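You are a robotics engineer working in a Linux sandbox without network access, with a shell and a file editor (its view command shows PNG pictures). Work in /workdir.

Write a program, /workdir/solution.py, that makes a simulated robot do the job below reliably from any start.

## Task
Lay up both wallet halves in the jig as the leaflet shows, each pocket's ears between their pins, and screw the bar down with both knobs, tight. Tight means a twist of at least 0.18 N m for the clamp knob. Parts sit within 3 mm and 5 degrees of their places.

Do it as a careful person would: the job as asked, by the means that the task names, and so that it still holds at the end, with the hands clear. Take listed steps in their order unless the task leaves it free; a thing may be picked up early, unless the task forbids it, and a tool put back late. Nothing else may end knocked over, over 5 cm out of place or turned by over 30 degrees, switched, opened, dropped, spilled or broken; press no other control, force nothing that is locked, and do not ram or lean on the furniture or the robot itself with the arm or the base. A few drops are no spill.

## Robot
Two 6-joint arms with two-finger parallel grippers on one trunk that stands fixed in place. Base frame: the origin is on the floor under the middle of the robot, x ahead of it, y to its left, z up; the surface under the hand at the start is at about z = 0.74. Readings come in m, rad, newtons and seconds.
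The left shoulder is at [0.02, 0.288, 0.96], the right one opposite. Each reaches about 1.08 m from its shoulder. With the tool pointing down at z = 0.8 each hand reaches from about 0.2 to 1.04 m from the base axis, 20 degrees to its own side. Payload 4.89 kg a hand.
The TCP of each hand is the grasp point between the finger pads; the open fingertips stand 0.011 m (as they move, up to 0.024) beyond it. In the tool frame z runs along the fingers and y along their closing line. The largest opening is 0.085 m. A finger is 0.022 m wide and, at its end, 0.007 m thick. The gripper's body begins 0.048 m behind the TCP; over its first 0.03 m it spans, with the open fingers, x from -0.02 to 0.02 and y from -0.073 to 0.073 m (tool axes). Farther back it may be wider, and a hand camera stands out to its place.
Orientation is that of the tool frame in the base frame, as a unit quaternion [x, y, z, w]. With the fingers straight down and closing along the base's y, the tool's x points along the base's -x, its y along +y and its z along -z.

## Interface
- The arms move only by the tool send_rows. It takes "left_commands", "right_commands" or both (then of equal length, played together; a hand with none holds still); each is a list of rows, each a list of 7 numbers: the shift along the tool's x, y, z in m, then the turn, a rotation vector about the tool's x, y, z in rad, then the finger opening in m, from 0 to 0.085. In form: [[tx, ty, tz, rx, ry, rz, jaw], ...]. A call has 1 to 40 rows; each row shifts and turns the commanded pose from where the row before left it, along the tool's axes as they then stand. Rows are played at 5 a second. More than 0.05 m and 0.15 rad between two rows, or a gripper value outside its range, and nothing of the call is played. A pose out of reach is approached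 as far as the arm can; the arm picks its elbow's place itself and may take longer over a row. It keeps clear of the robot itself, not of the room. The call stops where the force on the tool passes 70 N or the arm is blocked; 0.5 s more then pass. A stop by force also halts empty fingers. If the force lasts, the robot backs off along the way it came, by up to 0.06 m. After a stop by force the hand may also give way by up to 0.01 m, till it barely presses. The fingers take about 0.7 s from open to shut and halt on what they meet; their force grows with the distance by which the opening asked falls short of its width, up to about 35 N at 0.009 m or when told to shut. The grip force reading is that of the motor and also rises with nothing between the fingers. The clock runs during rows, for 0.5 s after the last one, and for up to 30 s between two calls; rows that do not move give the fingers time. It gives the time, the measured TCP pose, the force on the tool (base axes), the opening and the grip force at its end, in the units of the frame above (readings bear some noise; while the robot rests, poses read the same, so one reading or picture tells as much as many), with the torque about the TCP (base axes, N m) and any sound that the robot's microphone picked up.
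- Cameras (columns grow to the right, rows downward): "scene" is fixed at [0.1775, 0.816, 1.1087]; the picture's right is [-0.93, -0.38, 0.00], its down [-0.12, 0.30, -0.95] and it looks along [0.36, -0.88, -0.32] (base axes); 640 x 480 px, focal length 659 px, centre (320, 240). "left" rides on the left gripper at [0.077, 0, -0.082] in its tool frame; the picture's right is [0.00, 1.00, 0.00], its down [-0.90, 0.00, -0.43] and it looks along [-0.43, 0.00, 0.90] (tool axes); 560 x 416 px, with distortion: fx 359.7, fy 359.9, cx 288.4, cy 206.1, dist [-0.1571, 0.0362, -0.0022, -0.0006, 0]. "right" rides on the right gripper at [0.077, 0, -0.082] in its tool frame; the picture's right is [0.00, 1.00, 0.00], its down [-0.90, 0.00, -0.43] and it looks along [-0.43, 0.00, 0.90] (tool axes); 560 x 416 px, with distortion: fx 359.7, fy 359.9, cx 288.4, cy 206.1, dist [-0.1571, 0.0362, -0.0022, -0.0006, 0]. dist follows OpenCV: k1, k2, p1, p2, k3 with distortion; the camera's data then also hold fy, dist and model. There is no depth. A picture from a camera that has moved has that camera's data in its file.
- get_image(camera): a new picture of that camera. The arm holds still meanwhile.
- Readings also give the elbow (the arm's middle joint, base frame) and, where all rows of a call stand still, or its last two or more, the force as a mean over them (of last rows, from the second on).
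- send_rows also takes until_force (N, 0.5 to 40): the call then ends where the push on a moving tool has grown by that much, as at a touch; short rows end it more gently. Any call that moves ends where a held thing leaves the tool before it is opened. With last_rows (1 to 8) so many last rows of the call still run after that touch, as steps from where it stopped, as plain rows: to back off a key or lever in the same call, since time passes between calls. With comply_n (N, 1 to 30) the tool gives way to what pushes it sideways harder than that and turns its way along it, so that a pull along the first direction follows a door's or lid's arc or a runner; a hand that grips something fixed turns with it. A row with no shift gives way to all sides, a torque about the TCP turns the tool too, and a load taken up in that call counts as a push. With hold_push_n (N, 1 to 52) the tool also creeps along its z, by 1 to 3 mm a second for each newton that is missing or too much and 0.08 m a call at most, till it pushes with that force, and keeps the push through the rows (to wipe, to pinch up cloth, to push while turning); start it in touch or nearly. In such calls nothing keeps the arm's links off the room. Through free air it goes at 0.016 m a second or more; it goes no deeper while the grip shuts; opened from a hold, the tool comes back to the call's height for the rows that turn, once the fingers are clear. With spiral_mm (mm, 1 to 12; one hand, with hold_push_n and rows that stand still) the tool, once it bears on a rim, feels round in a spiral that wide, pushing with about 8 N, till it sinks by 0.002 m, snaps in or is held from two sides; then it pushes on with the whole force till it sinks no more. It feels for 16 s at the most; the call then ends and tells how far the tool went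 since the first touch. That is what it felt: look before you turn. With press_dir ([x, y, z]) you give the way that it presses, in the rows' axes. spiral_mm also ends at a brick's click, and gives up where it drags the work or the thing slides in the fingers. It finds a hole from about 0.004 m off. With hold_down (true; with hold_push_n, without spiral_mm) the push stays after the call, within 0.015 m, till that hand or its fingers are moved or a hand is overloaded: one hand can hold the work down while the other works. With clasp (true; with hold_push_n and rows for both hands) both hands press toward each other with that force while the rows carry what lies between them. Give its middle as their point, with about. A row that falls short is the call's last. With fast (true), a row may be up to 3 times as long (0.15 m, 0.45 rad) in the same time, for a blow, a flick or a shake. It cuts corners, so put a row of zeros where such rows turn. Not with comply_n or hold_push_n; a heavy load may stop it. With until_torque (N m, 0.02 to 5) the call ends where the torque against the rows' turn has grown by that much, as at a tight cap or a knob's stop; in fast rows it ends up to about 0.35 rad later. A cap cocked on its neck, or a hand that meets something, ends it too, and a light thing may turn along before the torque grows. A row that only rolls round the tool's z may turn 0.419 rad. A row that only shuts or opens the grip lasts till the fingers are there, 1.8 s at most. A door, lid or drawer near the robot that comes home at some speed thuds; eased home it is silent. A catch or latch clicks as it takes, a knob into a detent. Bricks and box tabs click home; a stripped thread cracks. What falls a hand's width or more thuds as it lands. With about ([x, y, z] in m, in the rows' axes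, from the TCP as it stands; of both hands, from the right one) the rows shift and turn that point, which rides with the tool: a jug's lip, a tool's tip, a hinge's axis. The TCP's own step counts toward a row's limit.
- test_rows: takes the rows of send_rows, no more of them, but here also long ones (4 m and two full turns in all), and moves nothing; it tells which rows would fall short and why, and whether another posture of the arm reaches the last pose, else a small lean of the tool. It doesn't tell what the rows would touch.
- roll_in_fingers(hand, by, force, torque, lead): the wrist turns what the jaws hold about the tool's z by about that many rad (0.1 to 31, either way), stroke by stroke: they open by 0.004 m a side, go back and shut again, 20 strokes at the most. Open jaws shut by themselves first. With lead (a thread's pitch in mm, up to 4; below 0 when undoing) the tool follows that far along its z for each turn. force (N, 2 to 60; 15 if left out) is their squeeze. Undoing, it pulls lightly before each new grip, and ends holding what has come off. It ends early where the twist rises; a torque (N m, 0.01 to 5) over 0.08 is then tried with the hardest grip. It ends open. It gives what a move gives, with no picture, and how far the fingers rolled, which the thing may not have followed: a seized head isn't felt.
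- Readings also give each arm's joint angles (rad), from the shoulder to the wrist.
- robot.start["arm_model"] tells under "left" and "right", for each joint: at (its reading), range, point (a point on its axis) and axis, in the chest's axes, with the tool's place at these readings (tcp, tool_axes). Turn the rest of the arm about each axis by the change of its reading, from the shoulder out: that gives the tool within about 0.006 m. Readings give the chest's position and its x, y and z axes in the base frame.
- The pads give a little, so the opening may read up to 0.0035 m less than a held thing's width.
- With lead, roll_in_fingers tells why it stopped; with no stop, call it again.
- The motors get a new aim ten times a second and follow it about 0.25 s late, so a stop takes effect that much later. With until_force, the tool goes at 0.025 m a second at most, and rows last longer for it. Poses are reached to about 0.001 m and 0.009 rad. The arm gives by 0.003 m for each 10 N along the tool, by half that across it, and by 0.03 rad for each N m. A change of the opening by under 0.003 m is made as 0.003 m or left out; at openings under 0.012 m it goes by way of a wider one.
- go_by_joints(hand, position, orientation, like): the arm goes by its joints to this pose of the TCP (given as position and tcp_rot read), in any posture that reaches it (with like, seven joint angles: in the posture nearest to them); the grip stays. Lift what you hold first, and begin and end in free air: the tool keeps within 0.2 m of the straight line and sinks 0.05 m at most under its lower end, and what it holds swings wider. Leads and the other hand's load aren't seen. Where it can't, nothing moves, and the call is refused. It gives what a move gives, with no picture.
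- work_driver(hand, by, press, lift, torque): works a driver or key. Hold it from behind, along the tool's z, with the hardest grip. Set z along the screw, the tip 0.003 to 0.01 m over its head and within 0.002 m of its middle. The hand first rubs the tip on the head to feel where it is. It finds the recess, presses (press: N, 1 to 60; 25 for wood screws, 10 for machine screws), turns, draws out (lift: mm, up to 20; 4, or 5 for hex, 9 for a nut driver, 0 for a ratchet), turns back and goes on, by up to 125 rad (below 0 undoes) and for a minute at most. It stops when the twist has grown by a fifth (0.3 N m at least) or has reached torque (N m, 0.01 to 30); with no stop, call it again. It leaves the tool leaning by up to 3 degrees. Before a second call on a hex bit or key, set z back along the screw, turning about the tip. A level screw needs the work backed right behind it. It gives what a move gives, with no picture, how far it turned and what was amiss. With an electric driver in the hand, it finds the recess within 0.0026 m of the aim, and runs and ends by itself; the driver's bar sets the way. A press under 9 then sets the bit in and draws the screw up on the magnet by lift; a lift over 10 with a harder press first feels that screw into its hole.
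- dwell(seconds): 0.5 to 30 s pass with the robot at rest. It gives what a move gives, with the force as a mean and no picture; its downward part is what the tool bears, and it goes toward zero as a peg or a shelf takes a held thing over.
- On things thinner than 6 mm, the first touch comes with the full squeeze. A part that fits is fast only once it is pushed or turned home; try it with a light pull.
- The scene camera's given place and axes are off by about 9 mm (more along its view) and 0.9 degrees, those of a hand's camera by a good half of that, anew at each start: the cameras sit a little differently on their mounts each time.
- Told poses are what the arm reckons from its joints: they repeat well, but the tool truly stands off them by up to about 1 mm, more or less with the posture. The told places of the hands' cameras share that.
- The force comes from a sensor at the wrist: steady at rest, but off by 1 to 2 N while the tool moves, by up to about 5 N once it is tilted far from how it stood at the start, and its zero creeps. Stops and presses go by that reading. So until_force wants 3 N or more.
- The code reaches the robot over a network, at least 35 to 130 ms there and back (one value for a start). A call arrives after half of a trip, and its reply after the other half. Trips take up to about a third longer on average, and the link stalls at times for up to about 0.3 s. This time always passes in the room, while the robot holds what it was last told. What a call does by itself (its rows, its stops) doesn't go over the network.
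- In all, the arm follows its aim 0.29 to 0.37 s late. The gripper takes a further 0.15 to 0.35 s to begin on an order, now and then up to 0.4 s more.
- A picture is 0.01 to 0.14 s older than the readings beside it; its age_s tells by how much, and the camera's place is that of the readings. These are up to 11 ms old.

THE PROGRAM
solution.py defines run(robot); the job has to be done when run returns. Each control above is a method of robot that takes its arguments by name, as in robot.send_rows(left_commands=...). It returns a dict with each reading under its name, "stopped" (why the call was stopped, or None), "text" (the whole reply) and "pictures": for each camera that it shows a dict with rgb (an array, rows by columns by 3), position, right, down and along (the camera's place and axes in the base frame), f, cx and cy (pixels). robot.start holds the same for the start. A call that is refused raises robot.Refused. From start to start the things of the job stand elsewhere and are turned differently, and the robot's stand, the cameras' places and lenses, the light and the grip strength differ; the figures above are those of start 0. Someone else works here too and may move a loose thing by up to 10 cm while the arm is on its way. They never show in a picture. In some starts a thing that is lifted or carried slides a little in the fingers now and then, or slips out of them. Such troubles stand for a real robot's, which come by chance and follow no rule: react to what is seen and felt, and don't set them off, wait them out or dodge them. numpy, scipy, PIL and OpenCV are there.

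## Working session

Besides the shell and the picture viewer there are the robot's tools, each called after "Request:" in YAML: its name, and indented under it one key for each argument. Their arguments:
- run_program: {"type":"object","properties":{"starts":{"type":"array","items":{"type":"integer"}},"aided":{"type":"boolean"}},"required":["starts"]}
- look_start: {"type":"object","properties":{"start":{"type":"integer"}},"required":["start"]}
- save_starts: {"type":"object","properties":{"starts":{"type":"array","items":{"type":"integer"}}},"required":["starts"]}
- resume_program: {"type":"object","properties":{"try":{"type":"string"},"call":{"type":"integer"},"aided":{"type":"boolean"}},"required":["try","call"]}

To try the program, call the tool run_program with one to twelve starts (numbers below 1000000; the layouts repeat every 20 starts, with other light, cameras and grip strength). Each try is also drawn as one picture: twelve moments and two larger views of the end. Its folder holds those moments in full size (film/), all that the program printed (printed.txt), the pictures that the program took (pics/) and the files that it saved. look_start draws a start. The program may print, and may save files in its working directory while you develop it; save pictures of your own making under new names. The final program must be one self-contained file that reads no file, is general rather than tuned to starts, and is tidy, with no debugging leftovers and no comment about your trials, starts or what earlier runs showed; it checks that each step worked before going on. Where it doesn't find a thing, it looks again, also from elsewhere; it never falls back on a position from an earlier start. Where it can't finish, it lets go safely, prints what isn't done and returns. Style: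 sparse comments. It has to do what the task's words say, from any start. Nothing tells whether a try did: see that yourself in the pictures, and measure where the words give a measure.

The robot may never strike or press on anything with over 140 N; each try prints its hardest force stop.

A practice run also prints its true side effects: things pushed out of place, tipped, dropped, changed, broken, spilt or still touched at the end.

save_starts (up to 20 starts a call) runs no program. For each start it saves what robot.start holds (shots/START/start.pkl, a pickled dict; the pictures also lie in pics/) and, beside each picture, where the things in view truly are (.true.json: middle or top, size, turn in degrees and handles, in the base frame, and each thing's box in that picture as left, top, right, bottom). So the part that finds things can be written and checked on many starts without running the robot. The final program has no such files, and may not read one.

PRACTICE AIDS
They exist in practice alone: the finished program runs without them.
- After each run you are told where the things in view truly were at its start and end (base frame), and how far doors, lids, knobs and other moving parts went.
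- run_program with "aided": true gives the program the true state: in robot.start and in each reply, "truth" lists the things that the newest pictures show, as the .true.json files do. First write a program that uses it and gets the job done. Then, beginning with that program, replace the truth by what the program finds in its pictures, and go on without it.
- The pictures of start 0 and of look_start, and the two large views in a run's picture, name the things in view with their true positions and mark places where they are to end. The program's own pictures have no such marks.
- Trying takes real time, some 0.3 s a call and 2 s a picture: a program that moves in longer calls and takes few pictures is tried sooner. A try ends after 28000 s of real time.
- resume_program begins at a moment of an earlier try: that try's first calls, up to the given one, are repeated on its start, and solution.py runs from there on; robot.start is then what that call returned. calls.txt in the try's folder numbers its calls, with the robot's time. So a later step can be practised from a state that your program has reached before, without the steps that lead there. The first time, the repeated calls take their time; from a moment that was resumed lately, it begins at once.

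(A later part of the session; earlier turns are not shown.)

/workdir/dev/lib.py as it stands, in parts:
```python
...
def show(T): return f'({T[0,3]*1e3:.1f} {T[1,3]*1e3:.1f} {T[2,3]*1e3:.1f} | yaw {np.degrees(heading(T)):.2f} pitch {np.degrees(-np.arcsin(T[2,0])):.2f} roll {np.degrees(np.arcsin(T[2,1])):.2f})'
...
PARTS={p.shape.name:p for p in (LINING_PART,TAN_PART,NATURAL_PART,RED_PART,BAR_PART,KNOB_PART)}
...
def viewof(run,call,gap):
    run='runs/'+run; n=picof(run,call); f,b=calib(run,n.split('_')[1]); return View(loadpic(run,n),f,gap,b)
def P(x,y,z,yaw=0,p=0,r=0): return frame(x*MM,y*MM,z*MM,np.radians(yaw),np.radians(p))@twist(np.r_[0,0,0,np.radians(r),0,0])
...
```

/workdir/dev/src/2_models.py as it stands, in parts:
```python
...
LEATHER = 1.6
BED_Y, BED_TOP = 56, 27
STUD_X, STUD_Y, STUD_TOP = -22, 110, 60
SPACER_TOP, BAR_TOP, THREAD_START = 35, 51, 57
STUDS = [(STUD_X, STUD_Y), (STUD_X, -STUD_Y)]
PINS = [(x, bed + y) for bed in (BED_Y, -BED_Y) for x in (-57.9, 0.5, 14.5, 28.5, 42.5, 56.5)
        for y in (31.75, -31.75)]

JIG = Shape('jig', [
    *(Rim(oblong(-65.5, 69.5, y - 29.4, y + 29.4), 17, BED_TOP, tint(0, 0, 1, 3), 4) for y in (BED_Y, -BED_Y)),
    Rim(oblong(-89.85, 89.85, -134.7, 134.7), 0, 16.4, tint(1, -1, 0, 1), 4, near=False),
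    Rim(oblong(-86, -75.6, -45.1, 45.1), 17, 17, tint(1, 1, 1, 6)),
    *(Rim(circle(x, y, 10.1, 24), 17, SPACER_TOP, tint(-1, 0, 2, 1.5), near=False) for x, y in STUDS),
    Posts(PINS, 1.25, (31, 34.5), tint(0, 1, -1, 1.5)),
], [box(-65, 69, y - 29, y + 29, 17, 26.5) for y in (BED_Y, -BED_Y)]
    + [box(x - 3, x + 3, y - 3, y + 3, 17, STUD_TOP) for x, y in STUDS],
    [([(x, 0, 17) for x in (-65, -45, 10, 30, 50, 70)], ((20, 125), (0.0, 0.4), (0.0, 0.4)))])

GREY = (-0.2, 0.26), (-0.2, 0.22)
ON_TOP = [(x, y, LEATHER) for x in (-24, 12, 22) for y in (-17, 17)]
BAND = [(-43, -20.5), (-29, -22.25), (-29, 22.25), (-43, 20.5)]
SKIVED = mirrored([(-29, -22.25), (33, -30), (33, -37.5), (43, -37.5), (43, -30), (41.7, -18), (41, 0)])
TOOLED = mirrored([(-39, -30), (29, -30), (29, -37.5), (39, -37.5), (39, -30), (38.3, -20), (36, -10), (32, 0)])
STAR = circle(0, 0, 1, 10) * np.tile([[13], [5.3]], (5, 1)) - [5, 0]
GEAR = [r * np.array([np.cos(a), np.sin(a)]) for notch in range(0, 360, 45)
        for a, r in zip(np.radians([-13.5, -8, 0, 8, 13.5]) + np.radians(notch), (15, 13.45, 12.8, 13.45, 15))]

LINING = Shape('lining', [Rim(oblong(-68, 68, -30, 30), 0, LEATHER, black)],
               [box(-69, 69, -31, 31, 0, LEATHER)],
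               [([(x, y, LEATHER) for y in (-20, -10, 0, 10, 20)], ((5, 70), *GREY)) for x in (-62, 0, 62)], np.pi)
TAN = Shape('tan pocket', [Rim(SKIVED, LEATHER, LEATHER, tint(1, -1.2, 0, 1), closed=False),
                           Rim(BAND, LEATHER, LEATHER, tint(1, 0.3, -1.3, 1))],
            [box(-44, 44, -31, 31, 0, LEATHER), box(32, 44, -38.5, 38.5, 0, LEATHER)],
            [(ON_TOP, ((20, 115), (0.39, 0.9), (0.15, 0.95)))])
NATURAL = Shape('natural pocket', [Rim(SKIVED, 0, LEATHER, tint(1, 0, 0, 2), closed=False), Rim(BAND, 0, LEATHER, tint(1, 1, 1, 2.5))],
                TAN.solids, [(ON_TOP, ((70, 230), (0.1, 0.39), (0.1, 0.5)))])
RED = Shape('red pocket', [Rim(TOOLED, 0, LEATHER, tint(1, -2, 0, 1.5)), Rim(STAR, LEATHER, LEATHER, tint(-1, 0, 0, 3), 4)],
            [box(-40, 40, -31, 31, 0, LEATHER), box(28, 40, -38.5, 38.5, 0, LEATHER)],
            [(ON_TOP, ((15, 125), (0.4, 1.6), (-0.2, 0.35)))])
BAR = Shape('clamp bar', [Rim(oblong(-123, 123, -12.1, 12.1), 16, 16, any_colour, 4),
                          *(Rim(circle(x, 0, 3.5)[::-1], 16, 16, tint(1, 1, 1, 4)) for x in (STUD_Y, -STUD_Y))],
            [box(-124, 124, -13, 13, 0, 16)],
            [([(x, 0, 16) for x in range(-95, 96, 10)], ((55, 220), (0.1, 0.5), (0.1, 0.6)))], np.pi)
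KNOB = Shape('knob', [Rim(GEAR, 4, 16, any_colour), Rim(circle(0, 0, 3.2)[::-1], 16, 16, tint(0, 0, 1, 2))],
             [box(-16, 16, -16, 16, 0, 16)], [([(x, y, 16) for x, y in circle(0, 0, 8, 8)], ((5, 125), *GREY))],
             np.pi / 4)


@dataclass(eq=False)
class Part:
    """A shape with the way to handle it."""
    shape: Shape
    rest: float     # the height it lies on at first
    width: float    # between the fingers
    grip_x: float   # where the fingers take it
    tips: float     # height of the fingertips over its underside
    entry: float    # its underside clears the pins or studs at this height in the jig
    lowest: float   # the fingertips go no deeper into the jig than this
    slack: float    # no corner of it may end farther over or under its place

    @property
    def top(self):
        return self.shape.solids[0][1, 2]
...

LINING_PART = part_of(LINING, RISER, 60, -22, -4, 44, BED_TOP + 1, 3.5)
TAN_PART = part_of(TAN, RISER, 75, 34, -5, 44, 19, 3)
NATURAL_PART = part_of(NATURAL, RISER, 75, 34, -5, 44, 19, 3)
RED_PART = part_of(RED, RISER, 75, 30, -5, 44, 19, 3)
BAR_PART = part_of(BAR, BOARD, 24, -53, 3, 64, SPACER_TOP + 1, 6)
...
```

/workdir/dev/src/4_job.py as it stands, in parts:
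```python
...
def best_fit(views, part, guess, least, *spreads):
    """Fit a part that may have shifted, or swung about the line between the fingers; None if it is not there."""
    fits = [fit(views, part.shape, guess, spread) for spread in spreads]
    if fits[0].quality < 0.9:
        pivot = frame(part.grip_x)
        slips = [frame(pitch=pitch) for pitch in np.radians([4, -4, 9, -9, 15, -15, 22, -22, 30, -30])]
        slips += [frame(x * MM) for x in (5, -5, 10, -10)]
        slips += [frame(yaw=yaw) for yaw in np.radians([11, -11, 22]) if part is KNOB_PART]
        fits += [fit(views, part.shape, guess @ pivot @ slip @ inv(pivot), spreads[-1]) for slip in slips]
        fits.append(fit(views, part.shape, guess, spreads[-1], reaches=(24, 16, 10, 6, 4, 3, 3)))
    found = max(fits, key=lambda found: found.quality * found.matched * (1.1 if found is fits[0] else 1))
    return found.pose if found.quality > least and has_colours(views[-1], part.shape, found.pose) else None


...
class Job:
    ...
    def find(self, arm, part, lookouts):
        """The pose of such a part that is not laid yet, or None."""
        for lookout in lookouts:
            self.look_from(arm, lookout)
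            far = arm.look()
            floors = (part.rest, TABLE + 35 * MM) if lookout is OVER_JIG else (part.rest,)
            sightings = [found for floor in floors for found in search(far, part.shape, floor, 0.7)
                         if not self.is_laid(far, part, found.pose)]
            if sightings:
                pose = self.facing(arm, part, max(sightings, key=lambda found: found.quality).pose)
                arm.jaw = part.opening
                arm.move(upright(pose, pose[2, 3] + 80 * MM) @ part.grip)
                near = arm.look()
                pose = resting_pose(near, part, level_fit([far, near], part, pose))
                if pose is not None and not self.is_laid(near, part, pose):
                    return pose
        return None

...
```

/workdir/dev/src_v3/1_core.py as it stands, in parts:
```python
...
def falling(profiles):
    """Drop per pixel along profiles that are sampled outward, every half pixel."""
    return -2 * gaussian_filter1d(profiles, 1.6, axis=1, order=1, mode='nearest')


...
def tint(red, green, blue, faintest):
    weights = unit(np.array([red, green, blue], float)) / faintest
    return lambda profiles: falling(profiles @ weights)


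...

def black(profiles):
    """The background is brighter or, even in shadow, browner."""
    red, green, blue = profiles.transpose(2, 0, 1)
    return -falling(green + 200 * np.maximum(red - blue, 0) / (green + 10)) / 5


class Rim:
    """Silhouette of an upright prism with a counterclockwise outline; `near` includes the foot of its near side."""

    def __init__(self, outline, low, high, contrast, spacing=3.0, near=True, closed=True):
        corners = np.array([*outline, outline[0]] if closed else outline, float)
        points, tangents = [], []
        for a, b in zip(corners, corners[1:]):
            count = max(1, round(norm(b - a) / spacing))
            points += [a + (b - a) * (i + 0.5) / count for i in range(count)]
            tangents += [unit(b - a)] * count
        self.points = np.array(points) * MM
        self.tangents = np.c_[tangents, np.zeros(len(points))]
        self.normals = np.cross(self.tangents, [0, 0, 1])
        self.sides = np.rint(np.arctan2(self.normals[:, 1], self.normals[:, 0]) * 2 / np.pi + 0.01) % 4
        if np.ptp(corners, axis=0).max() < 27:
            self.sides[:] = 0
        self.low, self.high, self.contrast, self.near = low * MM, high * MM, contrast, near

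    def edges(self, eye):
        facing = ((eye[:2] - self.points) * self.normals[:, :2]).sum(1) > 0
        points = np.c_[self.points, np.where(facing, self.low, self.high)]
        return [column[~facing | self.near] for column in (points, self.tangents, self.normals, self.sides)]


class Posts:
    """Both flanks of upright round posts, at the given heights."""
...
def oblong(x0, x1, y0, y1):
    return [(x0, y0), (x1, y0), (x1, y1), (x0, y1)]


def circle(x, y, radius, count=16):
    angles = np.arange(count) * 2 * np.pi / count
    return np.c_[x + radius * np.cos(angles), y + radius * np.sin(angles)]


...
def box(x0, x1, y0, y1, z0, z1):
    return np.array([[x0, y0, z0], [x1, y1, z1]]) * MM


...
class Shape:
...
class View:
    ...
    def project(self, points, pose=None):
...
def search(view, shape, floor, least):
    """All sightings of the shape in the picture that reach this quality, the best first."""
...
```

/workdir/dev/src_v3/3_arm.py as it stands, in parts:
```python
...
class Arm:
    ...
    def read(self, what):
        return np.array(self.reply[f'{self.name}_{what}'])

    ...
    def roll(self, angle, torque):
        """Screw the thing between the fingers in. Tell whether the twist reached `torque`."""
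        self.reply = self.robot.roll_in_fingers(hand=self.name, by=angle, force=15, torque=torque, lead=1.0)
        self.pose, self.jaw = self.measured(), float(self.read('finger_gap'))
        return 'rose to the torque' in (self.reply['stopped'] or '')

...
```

```bash
cd /workdir/dev; python - <<'E'
p='src/1_core.py'; s=open(p).read()
old=s[s.index("def black"):s.index("class Rim")]
new='''def black(profiles):
    """The inside is dark; the background is brighter or, even in shadow, browner."""
    red, green, blue = profiles.transpose(2, 0, 1)
    brown = 200 * np.maximum(red - blue, 0) / (green + 10)
    dark_inside = np.roll(green, 4, axis=1) < 1.3 * np.median(green[:, 0]) + 10
    return dark_inside * np.maximum(-falling(green) / 2, -falling(green + brown) / 5)


'''
s=s.replace(old,new); open(p,'w').write(s)
p='src/2_models.py'; s=open(p).read()
old=s[s.index("LINING = Shape"):s.index("@dataclass(eq=False)\nclass Part")]
new='''LINING = Shape(
    'lining',
    [Rim(oblong(-68, 68, -30, 30), 0, LEATHER, black)],
    [box(-69, 69, -31, 31, 0, LEATHER)],
    [([(x, y, LEATHER) for y in (-20, -10, 0, 10, 20)], ((4, 80), *GREY)) for x in (-62, 0, 62)], np.pi)
TAN = Shape(
    'tan pocket',
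    [Rim(SKIVED, LEATHER, LEATHER, tint(1, -1.2, 0, 1), closed=False),
     Rim(BAND, LEATHER, LEATHER, tint(1, 0.3, -1.3, 1))],
    [box(-44, 44, -31, 31, 0, LEATHER), box(32, 44, -38.5, 38.5, 0, LEATHER)],
    [(ON_TOP, ((12, 130), (0.39, 0.9), (0.15, 0.95)))])
NATURAL = Shape(
    'natural pocket',
    [Rim(SKIVED, 0, LEATHER, tint(1, 0, 0, 2), closed=False), Rim(BAND, 0, LEATHER, tint(1, 1, 1, 2.5))],
    TAN.solids,
    [(ON_TOP, ((40, 245), (0.1, 0.39), (0.1, 0.5)))])
RED = Shape(
    'red pocket',
    [Rim(TOOLED, 0, LEATHER, tint(1, -2, 0, 1.5)), Rim(STAR, LEATHER, LEATHER, tint(-1, 0, 0, 3), 4)],
    [box(-40, 40, -31, 31, 0, LEATHER), box(28, 40, -38.5, 38.5, 0, LEATHER)],
    [(ON_TOP, ((10, 130), (0.4, 1.6), (-0.2, 0.35)))])
BAR = Shape(
    'clamp bar',
    [Rim(oblong(-123, 123, -12.1, 12.1), 16, 16, any_colour, 4),
     *(Rim(circle(x, 0, 3.5)[::-1], 16, 16, tint(1, 1, 1, 4)) for x in (STUD_Y, -STUD_Y))],
    [box(-124, 124, -13, 13, 0, 16)],
    [([(x, 0, 16) for x in range(-95, 96, 10)], ((28, 245), (0.1, 0.5), (0.1, 0.6)))], np.pi)
KNOB = Shape(
    'knob',
    [Rim(GEAR, 4, 16, any_colour), Rim(circle(0, 0, 3.2)[::-1], 16, 16, tint(0, 0, 1, 2))],
    [box(-16, 16, -16, 16, 0, 16)],
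    [([(x, y, 16) for x, y in circle(0, 0, 8, 8)], ((4, 125), *GREY))], np.pi / 4)


'''
s=s.replace(old,new)
old=s[s.index("JIG = Shape"):s.index("GREY =")]
new='''JIG = Shape(
    'jig',
    [*(Rim(oblong(-65.5, 69.5, y - 29.4, y + 29.4), 17, BED_TOP, tint(0, 0, 1, 3), 4) for y in (BED_Y, -BED_Y)),
     Rim(oblong(-89.85, 89.85, -134.7, 134.7), 0, 16.4, tint(1, -1, 0, 1), 4, near=False),
     Rim(oblong(-86, -75.6, -45.1, 45.1), 17, 17, tint(1, 1, 1, 6)),
     *(Rim(circle(x, y, 10.1, 24), 17, SPACER_TOP, tint(-1, 0, 2, 1.5), near=False) for x, y in STUDS),
     Posts(PINS, 1.25, (31, 34.5), tint(0, 1, -1, 1.5))],
    [*(box(-65, 69, y - 29, y + 29, 17, 26.5) for y in (BED_Y, -BED_Y)),
     *(box(x - 3, x + 3, y - 3, y + 3, 17, STUD_TOP) for x, y in STUDS)],
    [([(x, 0, 17) for x in (-65, -45, 10, 30, 50, 70)], ((12, 140), (-0.05, 0.45), (-0.05, 0.45)))])

'''
s=s.replace(old,new)
open(p,'w').write(s)
p='src/4_job.py'; s=open(p).read()
s=s.replace("(1.1 if found is fits[0] else 1)","(1.25 if found is fits[0] else 1)")
open(p,'w').write(s)
E
cat > t18.py <<'E'
# search robustness on the overview pictures of the logged runs: true sighting quality and best false one
from ds import *
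R={}
for f in sorted(glob.glob('/workdir/runs/02[345]*/log.txt'))[int(sys.argv[1])::2]:
    run=f.split('/')[-2]
    for l in open(f):
        m=re.search(r'^\[(\d+) .*FIND \w+ ([a-z ]+?) \(([-\d.]+) ([-\d.]+) ([-\d.]+)\|y([-\d.]+)',l)
        if not m: continue
        part=PARTS[m[2]]; pose=P(*map(float,m.groups()[2:]))
        v=viewof(run,int(m[1])-2,.07)
        ss=search(v,part.shape,part.rest,.4)
        good=[s for s in ss if norm(v.project(s.pose[:3,3])-v.project(pose[:3,3]))<10]
        other=[s for s in ss if s not in good] if False else [s for s in ss if not any(s is g for g in good)]
        # twins are real: other tan pocket
        other=[s for s in other if not(part is TAN_PART and s.quality>.85)]
        R.setdefault(m[2],[]).append([good[0].quality if good else 0,other[0].quality if other else 0])
        if (not good) or good[0].quality<.78 or (other and other[0].quality>.66): print(run,m[1],m[2],R[m[2]][-1],show(other[0].pose) if other else '')
for k,r in R.items(): r=np.array(r); print(k,len(r),np.percentile(r[:,0],[0,10,50]).round(2),np.percentile(r[:,1],[50,90,100]).round(2))
E
(python t18.py 0 > o1.txt & python t18.py 1 > o2.txt; wait); cat o1.txt o2.txt
```

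```text
023_start49 78 tan pocket [np.float64(0.9785714285714285), np.float64(0.6819727891156464)] (434.8 336.6 791.8 | yaw -4.71 pitch -4.27 roll -12.13)
023_start49 146 natural pocket [np.float64(0.9940476190476192), np.float64(0.6641156462585034)] (417.5 -344.9 742.1 | yaw 176.98 pitch -2.00 roll 6.44)
023_start49 190 tan pocket [np.float64(1.0), np.float64(0.8333333333333334)] (504.5 -136.2 767.5 | yaw 95.05 pitch 4.16 roll -2.32)
023_start49 235 red pocket [np.float64(1.0), np.float64(0.9397727272727272)] (500.4 -154.8 784.7 | yaw 97.77 pitch -4.56 roll 0.92)
023_start49 257 clamp bar [np.float64(1.0), np.float64(0.6666666666666666)] (666.8 -397.0 749.0 | yaw 86.55 pitch 0.00 roll -0.00)
023_start54 143 natural pocket [np.float64(0.988095238095238), np.float64(0.7023809523809524)] (388.4 -233.8 745.4 | yaw -179.81 pitch 0.12 roll 8.83)
023_start54 255 clamp bar [np.float64(1.0), np.float64(0.7083333333333334)] (639.2 -268.5 749.0 | yaw 90.02 pitch 0.00 roll -0.00)
024_start66 33 lining [np.float64(1.0), np.float64(0.6805555555555556)] (586.3 36.0 769.9 | yaw 1.50 pitch -3.05 roll 0.96)
024_start66 55 lining [np.float64(1.0), np.float64(0.6736111111111112)] (554.0 -191.5 758.0 | yaw 0.25 pitch -0.00 roll 0.00)
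024_start66 158 natural pocket [np.float64(0.9940476190476192), np.float64(0.6887755102040816)] (431.9 -325.2 740.9 | yaw 177.47 pitch 3.08 roll 5.18)
024_start66 298 clamp bar [np.float64(1.0), np.float64(0.7083333333333334)] (682.2 -371.3 749.0 | yaw 87.80 pitch 0.00 roll -0.00)
024_start66 349 knob [np.float64(0.9166666666666667), np.float64(0.9)] (553.5 -289.8 749.0 | yaw 39.18 pitch -0.00 roll 0.00)
025_start70 259 clamp bar [np.float64(1.0), np.float64(0.7083333333333334)] (667.4 -316.5 749.0 | yaw 94.46 pitch -0.00 roll -0.00)
025_start72 33 lining [np.float64(1.0), np.float64(0.7041666666666667)] (638.0 135.8 767.1 | yaw 0.61 pitch -1.05 roll 0.68)
025_start72 143 natural pocket [np.float64(0.9940476190476192), np.float64(0.6828231292517007)] (475.3 -234.8 746.2 | yaw 178.57 pitch 2.03 roll 9.31)
025_start72 253 clamp bar [np.float64(1.0), np.float64(0.6922043010752688)] (726.6 -273.7 749.0 | yaw 89.16 pitch 0.00 roll -0.00)
025_start74 33 lining [np.float64(1.0), np.float64(0.7111111111111111)] (504.7 132.5 758.0 | yaw -0.16 pitch -0.00 roll -0.00)
025_start74 55 lining [np.float64(1.0), np.float64(0.6763888888888889)] (537.0 -92.3 758.0 | yaw 0.07 pitch 0.00 roll 0.00)
025_start74 255 clamp bar [np.float64(1.0), np.float64(0.6666666666666666)] (637.5 -301.5 750.0 | yaw 89.51 pitch 0.67 roll -0.80)
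025_start78 33 lining [np.float64(1.0), np.float64(0.6833333333333333)] (701.0 131.9 758.0 | yaw -0.08 pitch -0.00 roll -0.00)
025_start78 55 lining [np.float64(0.9875), np.float64(0.7069444444444445)] (700.0 -90.5 758.0 | yaw 0.39 pitch -0.00 roll 0.00)
025_start78 99 tan pocket [np.float64(1.0), np.float64(0.67)] (576.7 -403.0 759.4 | yaw 1.63 pitch 7.66 roll 5.07)
025_start78 143 natural pocket [np.float64(0.988095238095238), np.float64(0.6603741496598641)] (585.9 -174.4 762.1 | yaw -5.54 pitch 8.60 roll -3.01)
025_start80 70 lining [np.float64(1.0), np.float64(0.673611111111111)] (604.9 33.3 758.0 | yaw 0.01 pitch -0.00 roll -0.00)
025_start80 92 lining [np.float64(1.0), np.float64(0.6805555555555556)] (604.3 -191.9 758.0 | yaw 0.32 pitch -0.00 roll 0.00)
025_start80 290 clamp bar [np.float64(1.0), np.float64(0.7083333333333334)] (717.5 -380.6 749.0 | yaw 87.34 pitch 0.00 roll -0.00)
lining 19 [0.99 0.99 1.  ] [0.65 0.7  0.71]
tan pocket 36 [0.93 0.98 1.  ] [0.   0.61 0.83]
natural pocket 19 [0.97 0.99 0.99] [0.49 0.68 0.7 ]
red pocket 20 [1. 1. 1.] [0.   0.45 0.94]
clamp bar 9 [0.97 0.99 1.  ] [0.69 0.71 0.71]
knob 21 [0.92 0.92 0.93] [0.45 0.62 0.9 ]
023_start51 33 lining [np.float64(1.0), np.float64(0.6861111111111111)] (742.8 131.9 758.0 | yaw -0.03 pitch 0.00 roll -0.00)
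023_start51 57 lining [np.float64(0.9875), np.float64(0.725)] (700.7 -91.9 758.0 | yaw 0.19 pitch -0.00 roll 0.00)
023_start51 277 clamp bar [np.float64(0.9722222222222223), np.float64(0.6771953405017922)] (783.7 -310.3 749.7 | yaw 89.72 pitch -3.00 roll 22.26)
023_start57 57 lining [np.float64(1.0), np.float64(0.7180555555555556)] (551.0 -141.9 758.0 | yaw 0.16 pitch 0.00 roll 0.00)
023_start57 278 knob [np.float64(0.9333333333333332), np.float64(0.6916666666666667)] (553.8 89.8 745.5 | yaw 11.98 pitch -2.15 roll 2.63)
024_start69 221 natural pocket [np.float64(0.988095238095238), np.float64(0.6857142857142857)] (627.3 -155.7 753.6 | yaw -83.43 pitch -3.08 roll 1.83)
024_start69 355 red pocket [np.float64(1.0), np.float64(0.8732954545454545)] (498.1 -159.0 785.6 | yaw 97.35 pitch -2.53 roll 0.01)
024_start69 370 red pocket [np.float64(1.0), np.float64(0.9191699604743083)] (498.1 -159.6 786.4 | yaw 97.18 pitch -2.51 roll -0.00)
024_start69 392 clamp bar [np.float64(1.0), np.float64(0.6856630824372759)] (647.9 -412.7 738.5 | yaw 83.31 pitch 5.21 roll 34.04)
024_start69 409 clamp bar [np.float64(1.0), np.float64(0.6852598566308243)] (664.6 -431.5 749.0 | yaw 86.82 pitch -0.00 roll -0.00)
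024_start69 521 knob [np.float64(0.95), np.float64(0.7041666666666666)] (452.3 -149.6 768.7 | yaw 19.38 pitch 5.13 roll 2.70)
025_start71 33 lining [np.float64(0.9875), np.float64(0.7166666666666667)] (747.5 132.0 758.0 | yaw -0.07 pitch 0.00 roll -0.00)
025_start71 55 lining [np.float64(0.9875), np.float64(0.75)] (699.7 -91.9 758.0 | yaw 0.25 pitch 0.00 roll 0.00)
025_start71 273 clamp bar [np.float64(0.9453405017921147), np.float64(0.6664426523297492)] (808.6 -322.9 749.0 | yaw 87.75 pitch -0.00 roll -0.00)
025_start71 300 clamp bar [np.float64(1.0), np.float64(0.8095192307692307)] (809.2 -290.3 749.0 | yaw 87.92 pitch -0.00 roll -0.00)
025_start71 316 clamp bar [np.float64(1.0), np.float64(0.7158564814814815)] (810.0 -277.9 749.0 | yaw 87.91 pitch 0.00 roll -0.00)
025_start73 33 lining [np.float64(1.0), np.float64(0.696969696969697)] (594.5 133.7 758.0 | yaw -0.34 pitch 0.00 roll -0.00)
025_start73 55 lining [np.float64(1.0), np.float64(0.7125)] (549.1 -92.4 758.0 | yaw 0.30 pitch 0.00 roll 0.00)
025_start73 143 natural pocket [np.float64(0.9940476190476192), np.float64(0.6845238095238095)] (434.1 -237.7 738.9 | yaw 179.57 pitch 0.37 roll 4.35)
025_start73 253 clamp bar [np.float64(1.0), np.float64(0.7083333333333334)] (685.5 -307.4 749.0 | yaw 89.44 pitch 0.00 roll -0.00)
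025_start75 33 lining [np.float64(1.0), np.float64(0.7611111111111112)] (602.6 131.5 758.0 | yaw -0.26 pitch -0.00 roll -0.00)
025_start75 99 tan pocket [np.float64(1.0), np.float64(0.6616666666666666)] (475.8 -416.4 758.1 | yaw 2.22 pitch 7.99 roll 4.80)
025_start75 187 tan pocket [np.float64(1.0), np.float64(0.67)] (475.7 -416.0 759.1 | yaw 2.19 pitch 8.18 roll 5.26)
025_start77 253 clamp bar [np.float64(1.0), np.float64(0.670586917562724)] (670.0 -373.7 749.0 | yaw 86.49 pitch -0.00 roll -0.00)
025_start81 255 clamp bar [np.float64(0.9722222222222223), np.float64(0.721886200716846)] (614.6 -294.3 749.0 | yaw 91.22 pitch -0.00 roll -0.00)
lining 20 [0.99 0.99 1.  ] [0.61 0.73 0.76]
tan pocket 40 [0.96 0.99 1.  ] [0.21 0.62 0.67]
natural pocket 19 [0.98 0.99 0.99] [0.   0.64 0.69]
red pocket 20 [1. 1. 1.] [0.44 0.55 0.92]
clamp bar 16 [0.95 0.96 1.  ] [0.67 0.72 0.81]
knob 26 [0.9  0.92 0.94] [0.5  0.62 0.7 ]
```

```bash
cd /workdir/dev; python - <<'E'
p='src/2_models.py'; s=open(p).read()
s=s.replace("60, -22, -4, 44","60, -22, -7, 44").replace("75, 34, -5, 44","75, 34, -7, 44").replace("75, 30, -5, 44","75, 30, -7, 44")
open(p,'w').write(s)
p='src/4_job.py'; s=open(p).read()
s=s.replace("search(far, part.shape, floor, 0.7)","search(far, part.shape, floor, 0.79)")
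open(p,'w').write(s)
E
grep -n "_PART = " src/2_models.py; ./build.sh
```

```text
96:LINING_PART = part_of(LINING, RISER, 60, -22, -7, 44, BED_TOP + 1, 3.5)
97:TAN_PART = part_of(TAN, RISER, 75, 34, -7, 44, 19, 3)
98:NATURAL_PART = part_of(NATURAL, RISER, 75, 34, -7, 44, 19, 3)
99:RED_PART = part_of(RED, RISER, 75, 30, -7, 44, 19, 3)
100:BAR_PART = part_of(BAR, BOARD, 24, -53, 3, 64, SPACER_TOP + 1, 6)
101:KNOB_PART = part_of(KNOB, BOARD, 28, 0, 3, 64, BAR_TOP + 1, 4)
999 ../solution.py
```

Request:
run_program:
  starts: [82,83,84,85,86,87,88,89]
  aided: true

```text
start 82: the program ran to its end; ended at 954 s after 340 calls; force stops 0; side effects: none; picture: runs/026_start82/film.png
truly, at the start (base frame, m): wallet jig middle [0.725, 0.02, 0.77], turned -90.0 degrees; black lining middle [0.726, 0.42, 0.759], turned -91.0 degrees; tan skived pocket middle [0.591, 0.321, 0.759], turned -91.0 degrees; natural skived pocket middle [0.589, 0.219, 0.759], turned -91.0 degrees; tan skived pocket middle [0.592, 0.423, 0.759], turned -91.0 degrees; red tooled pocket middle [0.705, 0.319, 0.759], turned -91.0 degrees; black lining middle [0.719, -0.409, 0.759], turned -89.0 degrees; tan skived pocket middle [0.585, -0.412, 0.759], turned -89.0 degrees; natural skived pocket middle [0.58, -0.208, 0.759], turned -89.0 degrees; tan skived pocket middle [0.583, -0.31, 0.759], turned -89.0 degrees; red tooled pocket middle [0.697, -0.307, 0.759], turned -89.0 degrees; clamp bar middle [0.823, -0.304, 0.757], turned -89.0 degrees; clamp knob middle [0.703, 0.217, 0.757], turned -91.0 degrees; clamp knob middle [0.694, -0.205, 0.757], turned -89.0 degrees; parts board middle [0.685, -0.308, 0.749], turned -89.0 degrees; parts board middle [0.693, 0.319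, 0.749], turned -91.0 degrees
truly, at the end (base frame, m): wallet jig middle [0.724, 0.02, 0.77], turned -90.0 degrees; black lining middle [0.726, 0.075, 0.768], turned -90.0 degrees; tan skived pocket middle [0.736, 0.076, 0.769], turned -90.0 degrees; natural skived pocket middle [0.722, 0.076, 0.771], turned -90.0 degrees; tan skived pocket middle [0.708, 0.076, 0.773], turned -90.0 degrees; red tooled pocket middle [0.698, 0.075, 0.774], turned -90.0 degrees; black lining middle [0.726, -0.036, 0.768], turned -90.0 degrees; tan skived pocket middle [0.735, -0.038, 0.769], turned -90.0 degrees; natural skived pocket middle [0.721, -0.038, 0.771], turned -90.0 degrees; tan skived pocket middle [0.707, -0.037, 0.773], turned -90.0 degrees; red tooled pocket middle [0.697, -0.037, 0.774], turned -90.0 degrees; clamp bar middle [0.703, 0.02, 0.783], turned -90.0 degrees; clamp knob middle [0.702, 0.13, 0.799], turned -121.0 degrees; clamp knob middle [0.702, -0.09, 0.799], turned -118.0 degrees; parts board middle [0.685, -0.308, 0.749], turned -89.0 degrees; parts board middle [0.693, 0.319, 0.749], turned -91.0 degrees

start 83: the program ran to its end; ended at 1002 s after 346 calls; force stops 0; side effects: none; picture: runs/026_start83/film.png
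truly, at the start (base frame, m): wallet jig middle [0.725, 0.02, 0.77], turned -90.0 degrees; black lining middle [0.715, 0.447, 0.759], turned -88.0 degrees; tan skived pocket middle [0.584, 0.341, 0.759], turned -88.0 degrees; natural skived pocket middle [0.587, 0.239, 0.759], turned -88.0 degrees; tan skived pocket middle [0.581, 0.443, 0.759], turned -88.0 degrees; red tooled pocket middle [0.698, 0.345, 0.759], turned -88.0 degrees; black lining middle [0.705, -0.405, 0.759], turned -93.0 degrees; tan skived pocket middle [0.571, -0.398, 0.759], turned -93.0 degrees; natural skived pocket middle [0.581, -0.195, 0.759], turned -93.0 degrees; tan skived pocket middle [0.576, -0.296, 0.759], turned -93.0 degrees; red tooled pocket middle [0.689, -0.302, 0.759], turned -93.0 degrees; clamp bar middle [0.815, -0.308, 0.757], turned -93.0 degrees; clamp knob middle [0.701, 0.243, 0.757], turned -88.0 degrees; clamp knob middle [0.694, -0.2, 0.757], turned -93.0 degrees; parts board middle [0.677, -0.301, 0.749], turned -93.0 degrees; parts board middle [0.686, 0.344, 0.749], turned -88.0 degrees
truly, at the end (base frame, m): wallet jig middle [0.724, 0.021, 0.77], turned -90.0 degrees; black lining middle [0.726, 0.077, 0.768], turned -90.0 degrees; tan skived pocket middle [0.708, 0.077, 0.773], turned -90.0 degrees; natural skived pocket middle [0.722, 0.077, 0.771], turned -90.0 degrees; tan skived pocket middle [0.736, 0.077, 0.769], turned -90.0 degrees; red tooled pocket middle [0.698, 0.077, 0.774], turned -90.0 degrees; black lining middle [0.726, -0.035, 0.768], turned -90.0 degrees; tan skived pocket middle [0.736, -0.035, 0.769], turned -90.0 degrees; natural skived pocket middle [0.722, -0.035, 0.771], turned -90.0 degrees; tan skived pocket middle [0.708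, -0.035, 0.773], turned -90.0 degrees; red tooled pocket middle [0.697, -0.035, 0.774], turned -90.0 degrees; clamp bar middle [0.702, 0.021, 0.783], turned -90.0 degrees; clamp knob middle [0.702, 0.131, 0.799], turned -121.0 degrees; clamp knob middle [0.702, -0.089, 0.799], turned -119.0 degrees; parts board middle [0.677, -0.301, 0.749], turned -93.0 degrees; parts board middle [0.686, 0.344, 0.749], turned -88.0 degrees

start 84: the program ran to its end; ended at 965 s after 342 calls; force stops 0; side effects: none; picture: runs/026_start84/film.png
truly, at the start (base frame, m): wallet jig middle [0.675, 0.02, 0.77], turned -90.0 degrees; black lining middle [0.677, 0.438, 0.759], turned -94.0 degrees; tan skived pocket middle [0.536, 0.346, 0.759], turned -94.0 degrees; natural skived pocket middle [0.529, 0.244, 0.759], turned -94.0 degrees; tan skived pocket middle [0.544, 0.447, 0.759], turned -94.0 degrees; red tooled pocket middle [0.65, 0.337, 0.759], turned -94.0 degrees; black lining middle [0.657, -0.389, 0.759], turned -93.0 degrees; tan skived pocket middle [0.523, -0.382, 0.759], turned -93.0 degrees; natural skived pocket middle [0.533, -0.178, 0.759], turned -93.0 degrees; tan skived pocket middle [0.528, -0.28, 0.759], turned -93.0 degrees; red tooled pocket middle [0.642, -0.286, 0.759], turned -93.0 degrees; clamp bar middle [0.768, -0.292, 0.757], turned -93.0 degrees; clamp knob middle [0.643, 0.236, 0.757], turned -94.0 degrees; clamp knob middle [0.647, -0.184, 0.757], turned -93.0 degrees; parts board middle [0.638, 0.338, 0.749], turned -94.0 degrees; parts board middle [0.63, -0.285, 0.749], turned -93.0 degrees
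truly, at the end (base frame, m): wallet jig middle [0.674, 0.02, 0.77], turned -90.0 degrees; black lining middle [0.676, 0.076, 0.768], turned -90.0 degrees; tan skived pocket middle [0.657, 0.075, 0.773], turned -89.0 degrees; natural skived pocket middle [0.671, 0.075, 0.771], turned -89.0 degrees; tan skived pocket middle [0.685, 0.075, 0.769], turned -89.0 degrees; red tooled pocket middle [0.647, 0.076, 0.774], turned -90.0 degrees; black lining middle [0.676, -0.036, 0.768], turned -90.0 degrees; tan skived pocket middle [0.685, -0.037, 0.769], turned -90.0 degrees; natural skived pocket middle [0.671, -0.038, 0.771], turned -89.0 degrees; tan skived pocket middle [0.657, -0.038, 0.772], turned -89.0 degrees; red tooled pocket middle [0.647, -0.037, 0.774], turned -90.0 degrees; clamp bar middle [0.652, 0.019, 0.783], turned -90.0 degrees; clamp knob middle [0.652, 0.13, 0.799], turned -116.0 degrees; clamp knob middle [0.652, -0.09, 0.799], turned -108.0 degrees; parts board middle [0.63, -0.285, 0.749], turned -93.0 degrees; parts board middle [0.638, 0.338, 0.749], turned -94.0 degrees

start 85: the program ran to its end; ended at 412 s after 189 calls; force stops 0; side effects: none; picture: runs/026_start85/film.png
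truly, at the start (base frame, m): wallet jig middle [0.525, 0.02, 0.77], turned -90.0 degrees; black lining middle [0.516, 0.435, 0.759], turned -94.0 degrees; tan skived pocket middle [0.376, 0.342, 0.759], turned -94.0 degrees; natural skived pocket middle [0.369, 0.24, 0.759], turned -94.0 degrees; tan skived pocket middle [0.382, 0.444, 0.759], turned -94.0 degrees; red tooled pocket middle [0.489, 0.335, 0.759], turned -94.0 degrees; black lining middle [0.518, -0.4, 0.759], turned -90.0 degrees; tan skived pocket middle [0.384, -0.401, 0.759], turned -90.0 degrees; natural skived pocket middle [0.383, -0.197, 0.759], turned -90.0 degrees; tan skived pocket middle [0.383, -0.299, 0.759], turned -90.0 degrees; red tooled pocket middle [0.497, -0.298, 0.759], turned -90.0 degrees; clamp bar middle [0.623, -0.297, 0.757], turned -90.0 degrees; clamp knob middle [0.483, 0.233, 0.757], turned -94.0 degrees; clamp knob middle [0.497, -0.196, 0.757], turned -90.0 degrees; parts board middle [0.477, 0.336, 0.749], turned -94.0 degrees; parts board middle [0.485, -0.298, 0.749], turned -90.0 degrees
truly, at the end (base frame, m): wallet jig middle [0.525, 0.02, 0.77], turned -90.0 degrees; black lining middle [0.527, 0.076, 0.768], turned -90.0 degrees; tan skived pocket middle [0.376, 0.342, 0.759], turned -94.0 degrees; natural skived pocket middle [0.367, 0.203, 0.753], turned -116.0 degrees; tan skived pocket middle [0.537, 0.076, 0.769], turned -90.0 degrees; red tooled pocket middle [0.489, 0.335, 0.759], turned -94.0 degrees; black lining middle [0.527, -0.036, 0.768], turned -90.0 degrees; tan skived pocket middle [0.537, -0.036, 0.769], turned -90.0 degrees; natural skived pocket middle [0.383, -0.197, 0.759], turned -90.0 degrees; tan skived pocket middle [0.383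, -0.299, 0.759], turned -90.0 degrees; red tooled pocket middle [0.497, -0.298, 0.759], turned -90.0 degrees; clamp bar middle [0.623, -0.297, 0.757], turned -90.0 degrees; clamp knob middle [0.483, 0.233, 0.757], turned -94.0 degrees; clamp knob middle [0.497, -0.196, 0.757], turned -90.0 degrees; parts board middle [0.485, -0.299, 0.749], turned -90.0 degrees; wallet leaflet middle [0.779, 0.008, 0.873], turned -88.0 degrees
125 the natural pocket is not in the fingers
137 the natural pocket is not in the fingers
149 the natural pocket is not in the fingers
161 the natural pocket is not in the fingers
173 the natural pocket is not in the fingers
185 the natural pocket is not in the fingers
Stopped: the natural pocket is not in the fingers. Not done: left layer 3 (natural pocket), right layer 3 (natural pocket), left layer 4 (tan pocket), right layer 4 (tan pocket), left layer 5 (red pocket), right layer 5 (red pocket), clamp bar, left knob, right knob.

start 86: the program ran to its end; ended at 965 s after 340 calls; force stops 0; side effects: none; picture: runs/026_start86/film.png
truly, at the start (base frame, m): wallet jig middle [0.575, -0.08, 0.77], turned -90.0 degrees; black lining middle [0.555, 0.329, 0.759], turned -88.0 degrees; tan skived pocket middle [0.424, 0.223, 0.759], turned -88.0 degrees; natural skived pocket middle [0.427, 0.121, 0.759], turned -88.0 degrees; tan skived pocket middle [0.421, 0.325, 0.759], turned -88.0 degrees; red tooled pocket middle [0.538, 0.226, 0.759], turned -88.0 degrees; black lining middle [0.572, -0.485, 0.759], turned -92.0 degrees; tan skived pocket middle [0.439, -0.479, 0.759], turned -92.0 degrees; natural skived pocket middle [0.446, -0.276, 0.759], turned -92.0 degrees; tan skived pocket middle [0.442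, -0.378, 0.759], turned -92.0 degrees; red tooled pocket middle [0.556, -0.382, 0.759], turned -92.0 degrees; clamp bar middle [0.682, -0.387, 0.757], turned -92.0 degrees; clamp knob middle [0.541, 0.124, 0.757], turned -88.0 degrees; clamp knob middle [0.553, -0.288, 0.757], turned -51.0 degrees; parts board middle [0.544, -0.381, 0.749], turned -92.0 degrees; wallet leaflet middle [0.826, 0.013, 0.873], turned -90.0 degrees
truly, at the end (base frame, m): wallet jig middle [0.574, -0.079, 0.77], turned -90.0 degrees; black lining middle [0.576, -0.023, 0.768], turned -90.0 degrees; tan skived pocket middle [0.558, -0.023, 0.773], turned -90.0 degrees; natural skived pocket middle [0.572, -0.023, 0.771], turned -90.0 degrees; tan skived pocket middle [0.586, -0.023, 0.769], turned -90.0 degrees; red tooled pocket middle [0.547, -0.023, 0.774], turned -90.0 degrees; black lining middle [0.576, -0.135, 0.768], turned -90.0 degrees; tan skived pocket middle [0.558, -0.135, 0.773], turned -90.0 degrees; natural skived pocket middle [0.572, -0.136, 0.771], turned -90.0 degrees; tan skived pocket middle [0.586, -0.135, 0.769], turned -90.0 degrees; red tooled pocket middle [0.547, -0.135, 0.774], turned -90.0 degrees; clamp bar middle [0.552, -0.08, 0.783], turned -90.0 degrees; clamp knob middle [0.552, 0.031, 0.799], turned -134.0 degrees; clamp knob middle [0.552, -0.189, 0.799], turned -81.0 degrees; parts board middle [0.526, 0.226, 0.749], turned -88.0 degrees; parts board middle [0.544, -0.381, 0.749], turned -92.0 degrees

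start 87: the program ran to its end; ended at 1002 s after 346 calls; force stops 0; side effects: none; picture: runs/026_start87/film.png
truly, at the start (base frame, m): wallet jig middle [0.71, -0.084, 0.77], turned 1.0 degrees; black lining middle [0.711, 0.393, 0.759], turned -91.0 degrees; tan skived pocket middle [0.576, 0.293, 0.759], turned -91.0 degrees; natural skived pocket middle [0.575, 0.191, 0.759], turned -91.0 degrees; tan skived pocket middle [0.577, 0.395, 0.759], turned -91.0 degrees; red tooled pocket middle [0.69, 0.292, 0.759], turned -91.0 degrees; black lining middle [0.732, -0.437, 0.759], turned -90.0 degrees; tan skived pocket middle [0.598, -0.437, 0.759], turned -90.0 degrees; natural skived pocket middle [0.598, -0.233, 0.759], turned -90.0 degrees; tan skived pocket middle [0.598, -0.335, 0.759], turned -90.0 degrees; red tooled pocket middle [0.712, -0.335, 0.759], turned -90.0 degrees; clamp bar middle [0.838, -0.335, 0.757], turned -90.0 degrees; clamp knob middle [0.689, 0.19, 0.757], turned -91.0 degrees; clamp knob middle [0.712, -0.233, 0.757], turned -90.0 degrees; parts board middle [0.7, -0.335, 0.749], turned -90.0 degrees; parts board middle [0.678, 0.292, 0.749], turned -91.0 degrees
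truly, at the end (base frame, m): wallet jig middle [0.709, -0.084, 0.77], turned 1.0 degrees; black lining middle [0.653, -0.082, 0.768], turned 0.0 degrees; tan skived pocket middle [0.653, -0.101, 0.773], turned 1.0 degrees; natural skived pocket middle [0.653, -0.087, 0.771], turned 1.0 degrees; tan skived pocket middle [0.653, -0.073, 0.769], turned 1.0 degrees; red tooled pocket middle [0.653, -0.111, 0.774], turned 1.0 degrees; black lining middle [0.764, -0.082, 0.768], turned 0.0 degrees; tan skived pocket middle [0.765, -0.1, 0.773], turned 1.0 degrees; natural skived pocket middle [0.765, -0.086, 0.771], turned 1.0 degrees; tan skived pocket middle [0.764, -0.072, 0.769], turned 1.0 degrees; red tooled pocket middle [0.764, -0.111, 0.774], turned 1.0 degrees; clamp bar middle [0.709, -0.106, 0.783], turned -179.0 degrees; clamp knob middle [0.599, -0.107, 0.799], turned -30.0 degrees; clamp knob middle [0.819, -0.105, 0.799], turned -29.0 degrees; parts board middle [0.678, 0.292, 0.749], turned -91.0 degrees; parts board middle [0.7, -0.335, 0.749], turned -90.0 degrees

start 88: the program ran to its end; ended at 1004 s after 359 calls; force stops 0; side effects: none; picture: runs/026_start88/film.png
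truly, at the start (base frame, m): wallet jig middle [0.725, 0.02, 0.77], turned -90.0 degrees; black lining middle [0.716, 0.435, 0.759], turned -93.0 degrees; tan skived pocket middle [0.576, 0.341, 0.759], turned -93.0 degrees; natural skived pocket middle [0.57, 0.24, 0.759], turned -93.0 degrees; tan skived pocket middle [0.582, 0.443, 0.759], turned -93.0 degrees; red tooled pocket middle [0.69, 0.335, 0.759], turned -93.0 degrees; black lining middle [0.711, -0.396, 0.759], turned -89.0 degrees; tan skived pocket middle [0.577, -0.398, 0.759], turned -89.0 degrees; natural skived pocket middle [0.574, -0.194, 0.759], turned -89.0 degrees; tan skived pocket middle [0.575, -0.296, 0.759], turned -89.0 degrees; red tooled pocket middle [0.689, -0.294, 0.759], turned -89.0 degrees; clamp bar middle [0.815, -0.292, 0.757], turned -89.0 degrees; clamp knob middle [0.684, 0.233, 0.757], turned -93.0 degrees; clamp knob middle [0.688, -0.192, 0.757], turned -89.0 degrees; parts board middle [0.678, 0.335, 0.749], turned -93.0 degrees; parts board middle [0.677, -0.294, 0.749], turned -89.0 degrees
truly, at the end (base frame, m): wallet jig middle [0.724, 0.021, 0.77], turned -90.0 degrees; black lining middle [0.726, 0.077, 0.768], turned -90.0 degrees; tan skived pocket middle [0.707, 0.076, 0.773], turned -90.0 degrees; natural skived pocket middle [0.721, 0.076, 0.771], turned -90.0 degrees; tan skived pocket middle [0.735, 0.075, 0.769], turned -90.0 degrees; red tooled pocket middle [0.697, 0.076, 0.774], turned -90.0 degrees; black lining middle [0.726, -0.035, 0.768], turned -90.0 degrees; tan skived pocket middle [0.735, -0.035, 0.769], turned -90.0 degrees; natural skived pocket middle [0.721, -0.036, 0.771], turned -90.0 degrees; tan skived pocket middle [0.707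, -0.035, 0.773], turned -90.0 degrees; red tooled pocket middle [0.697, -0.035, 0.774], turned -90.0 degrees; clamp bar middle [0.702, 0.02, 0.783], turned -90.0 degrees; clamp knob middle [0.702, 0.131, 0.799], turned -119.0 degrees; clamp knob middle [0.702, -0.089, 0.799], turned -130.0 degrees; parts board middle [0.677, -0.294, 0.749], turned -89.0 degrees; parts board middle [0.678, 0.335, 0.749], turned -93.0 degrees
260 the clamp bar is not in the fingers

start 89: the program ran to its end; ended at 1006 s after 349 calls; force stops 0; side effects: none; picture: runs/026_start89/film.png
truly, at the start (base frame, m): wallet jig middle [0.556, -0.114, 0.77], turned 6.0 degrees; black lining middle [0.579, 0.342, 0.759], turned -93.0 degrees; tan skived pocket middle [0.439, 0.248, 0.759], turned -93.0 degrees; natural skived pocket middle [0.433, 0.146, 0.759], turned -93.0 degrees; tan skived pocket middle [0.445, 0.35, 0.759], turned -93.0 degrees; red tooled pocket middle [0.553, 0.241, 0.759], turned -93.0 degrees; black lining middle [0.554, -0.509, 0.759], turned -93.0 degrees; tan skived pocket middle [0.421, -0.501, 0.759], turned -93.0 degrees; natural skived pocket middle [0.433, -0.297, 0.759], turned -93.0 degrees; tan skived pocket middle [0.427, -0.399, 0.759], turned -93.0 degrees; red tooled pocket middle [0.54, -0.406, 0.759], turned -93.0 degrees; clamp bar middle [0.666, -0.413, 0.757], turned -93.0 degrees; clamp knob middle [0.547, 0.139, 0.757], turned -93.0 degrees; clamp knob middle [0.552, -0.289, 0.757], turned -27.0 degrees; parts board middle [0.528, -0.405, 0.749], turned -93.0 degrees; parts board middle [0.541, 0.242, 0.749], turned -93.0 degrees
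truly, at the end (base frame, m): wallet jig middle [0.556, -0.113, 0.77], turned 6.0 degrees; black lining middle [0.5, -0.117, 0.768], turned 6.0 degrees; tan skived pocket middle [0.499, -0.108, 0.769], turned 6.0 degrees; natural skived pocket middle [0.5, -0.122, 0.771], turned 6.0 degrees; tan skived pocket middle [0.502, -0.136, 0.773], turned 6.0 degrees; red tooled pocket middle [0.503, -0.146, 0.774], turned 6.0 degrees; black lining middle [0.611, -0.106, 0.768], turned 6.0 degrees; tan skived pocket middle [0.611, -0.096, 0.769], turned 7.0 degrees; natural skived pocket middle [0.613, -0.11, 0.771], turned 7.0 degrees; tan skived pocket middle [0.614, -0.124, 0.773], turned 7.0 degrees; red tooled pocket middle [0.615, -0.135, 0.774], turned 6.0 degrees; clamp bar middle [0.557, -0.136, 0.783], turned -174.0 degrees; clamp knob middle [0.449, -0.147, 0.799], turned -41.0 degrees; clamp knob middle [0.667, -0.123, 0.799], turned 18.0 degrees; parts board middle [0.528, -0.405, 0.749], turned -93.0 degrees; parts board middle [0.541, 0.242, 0.749], turned -93.0 degrees
```

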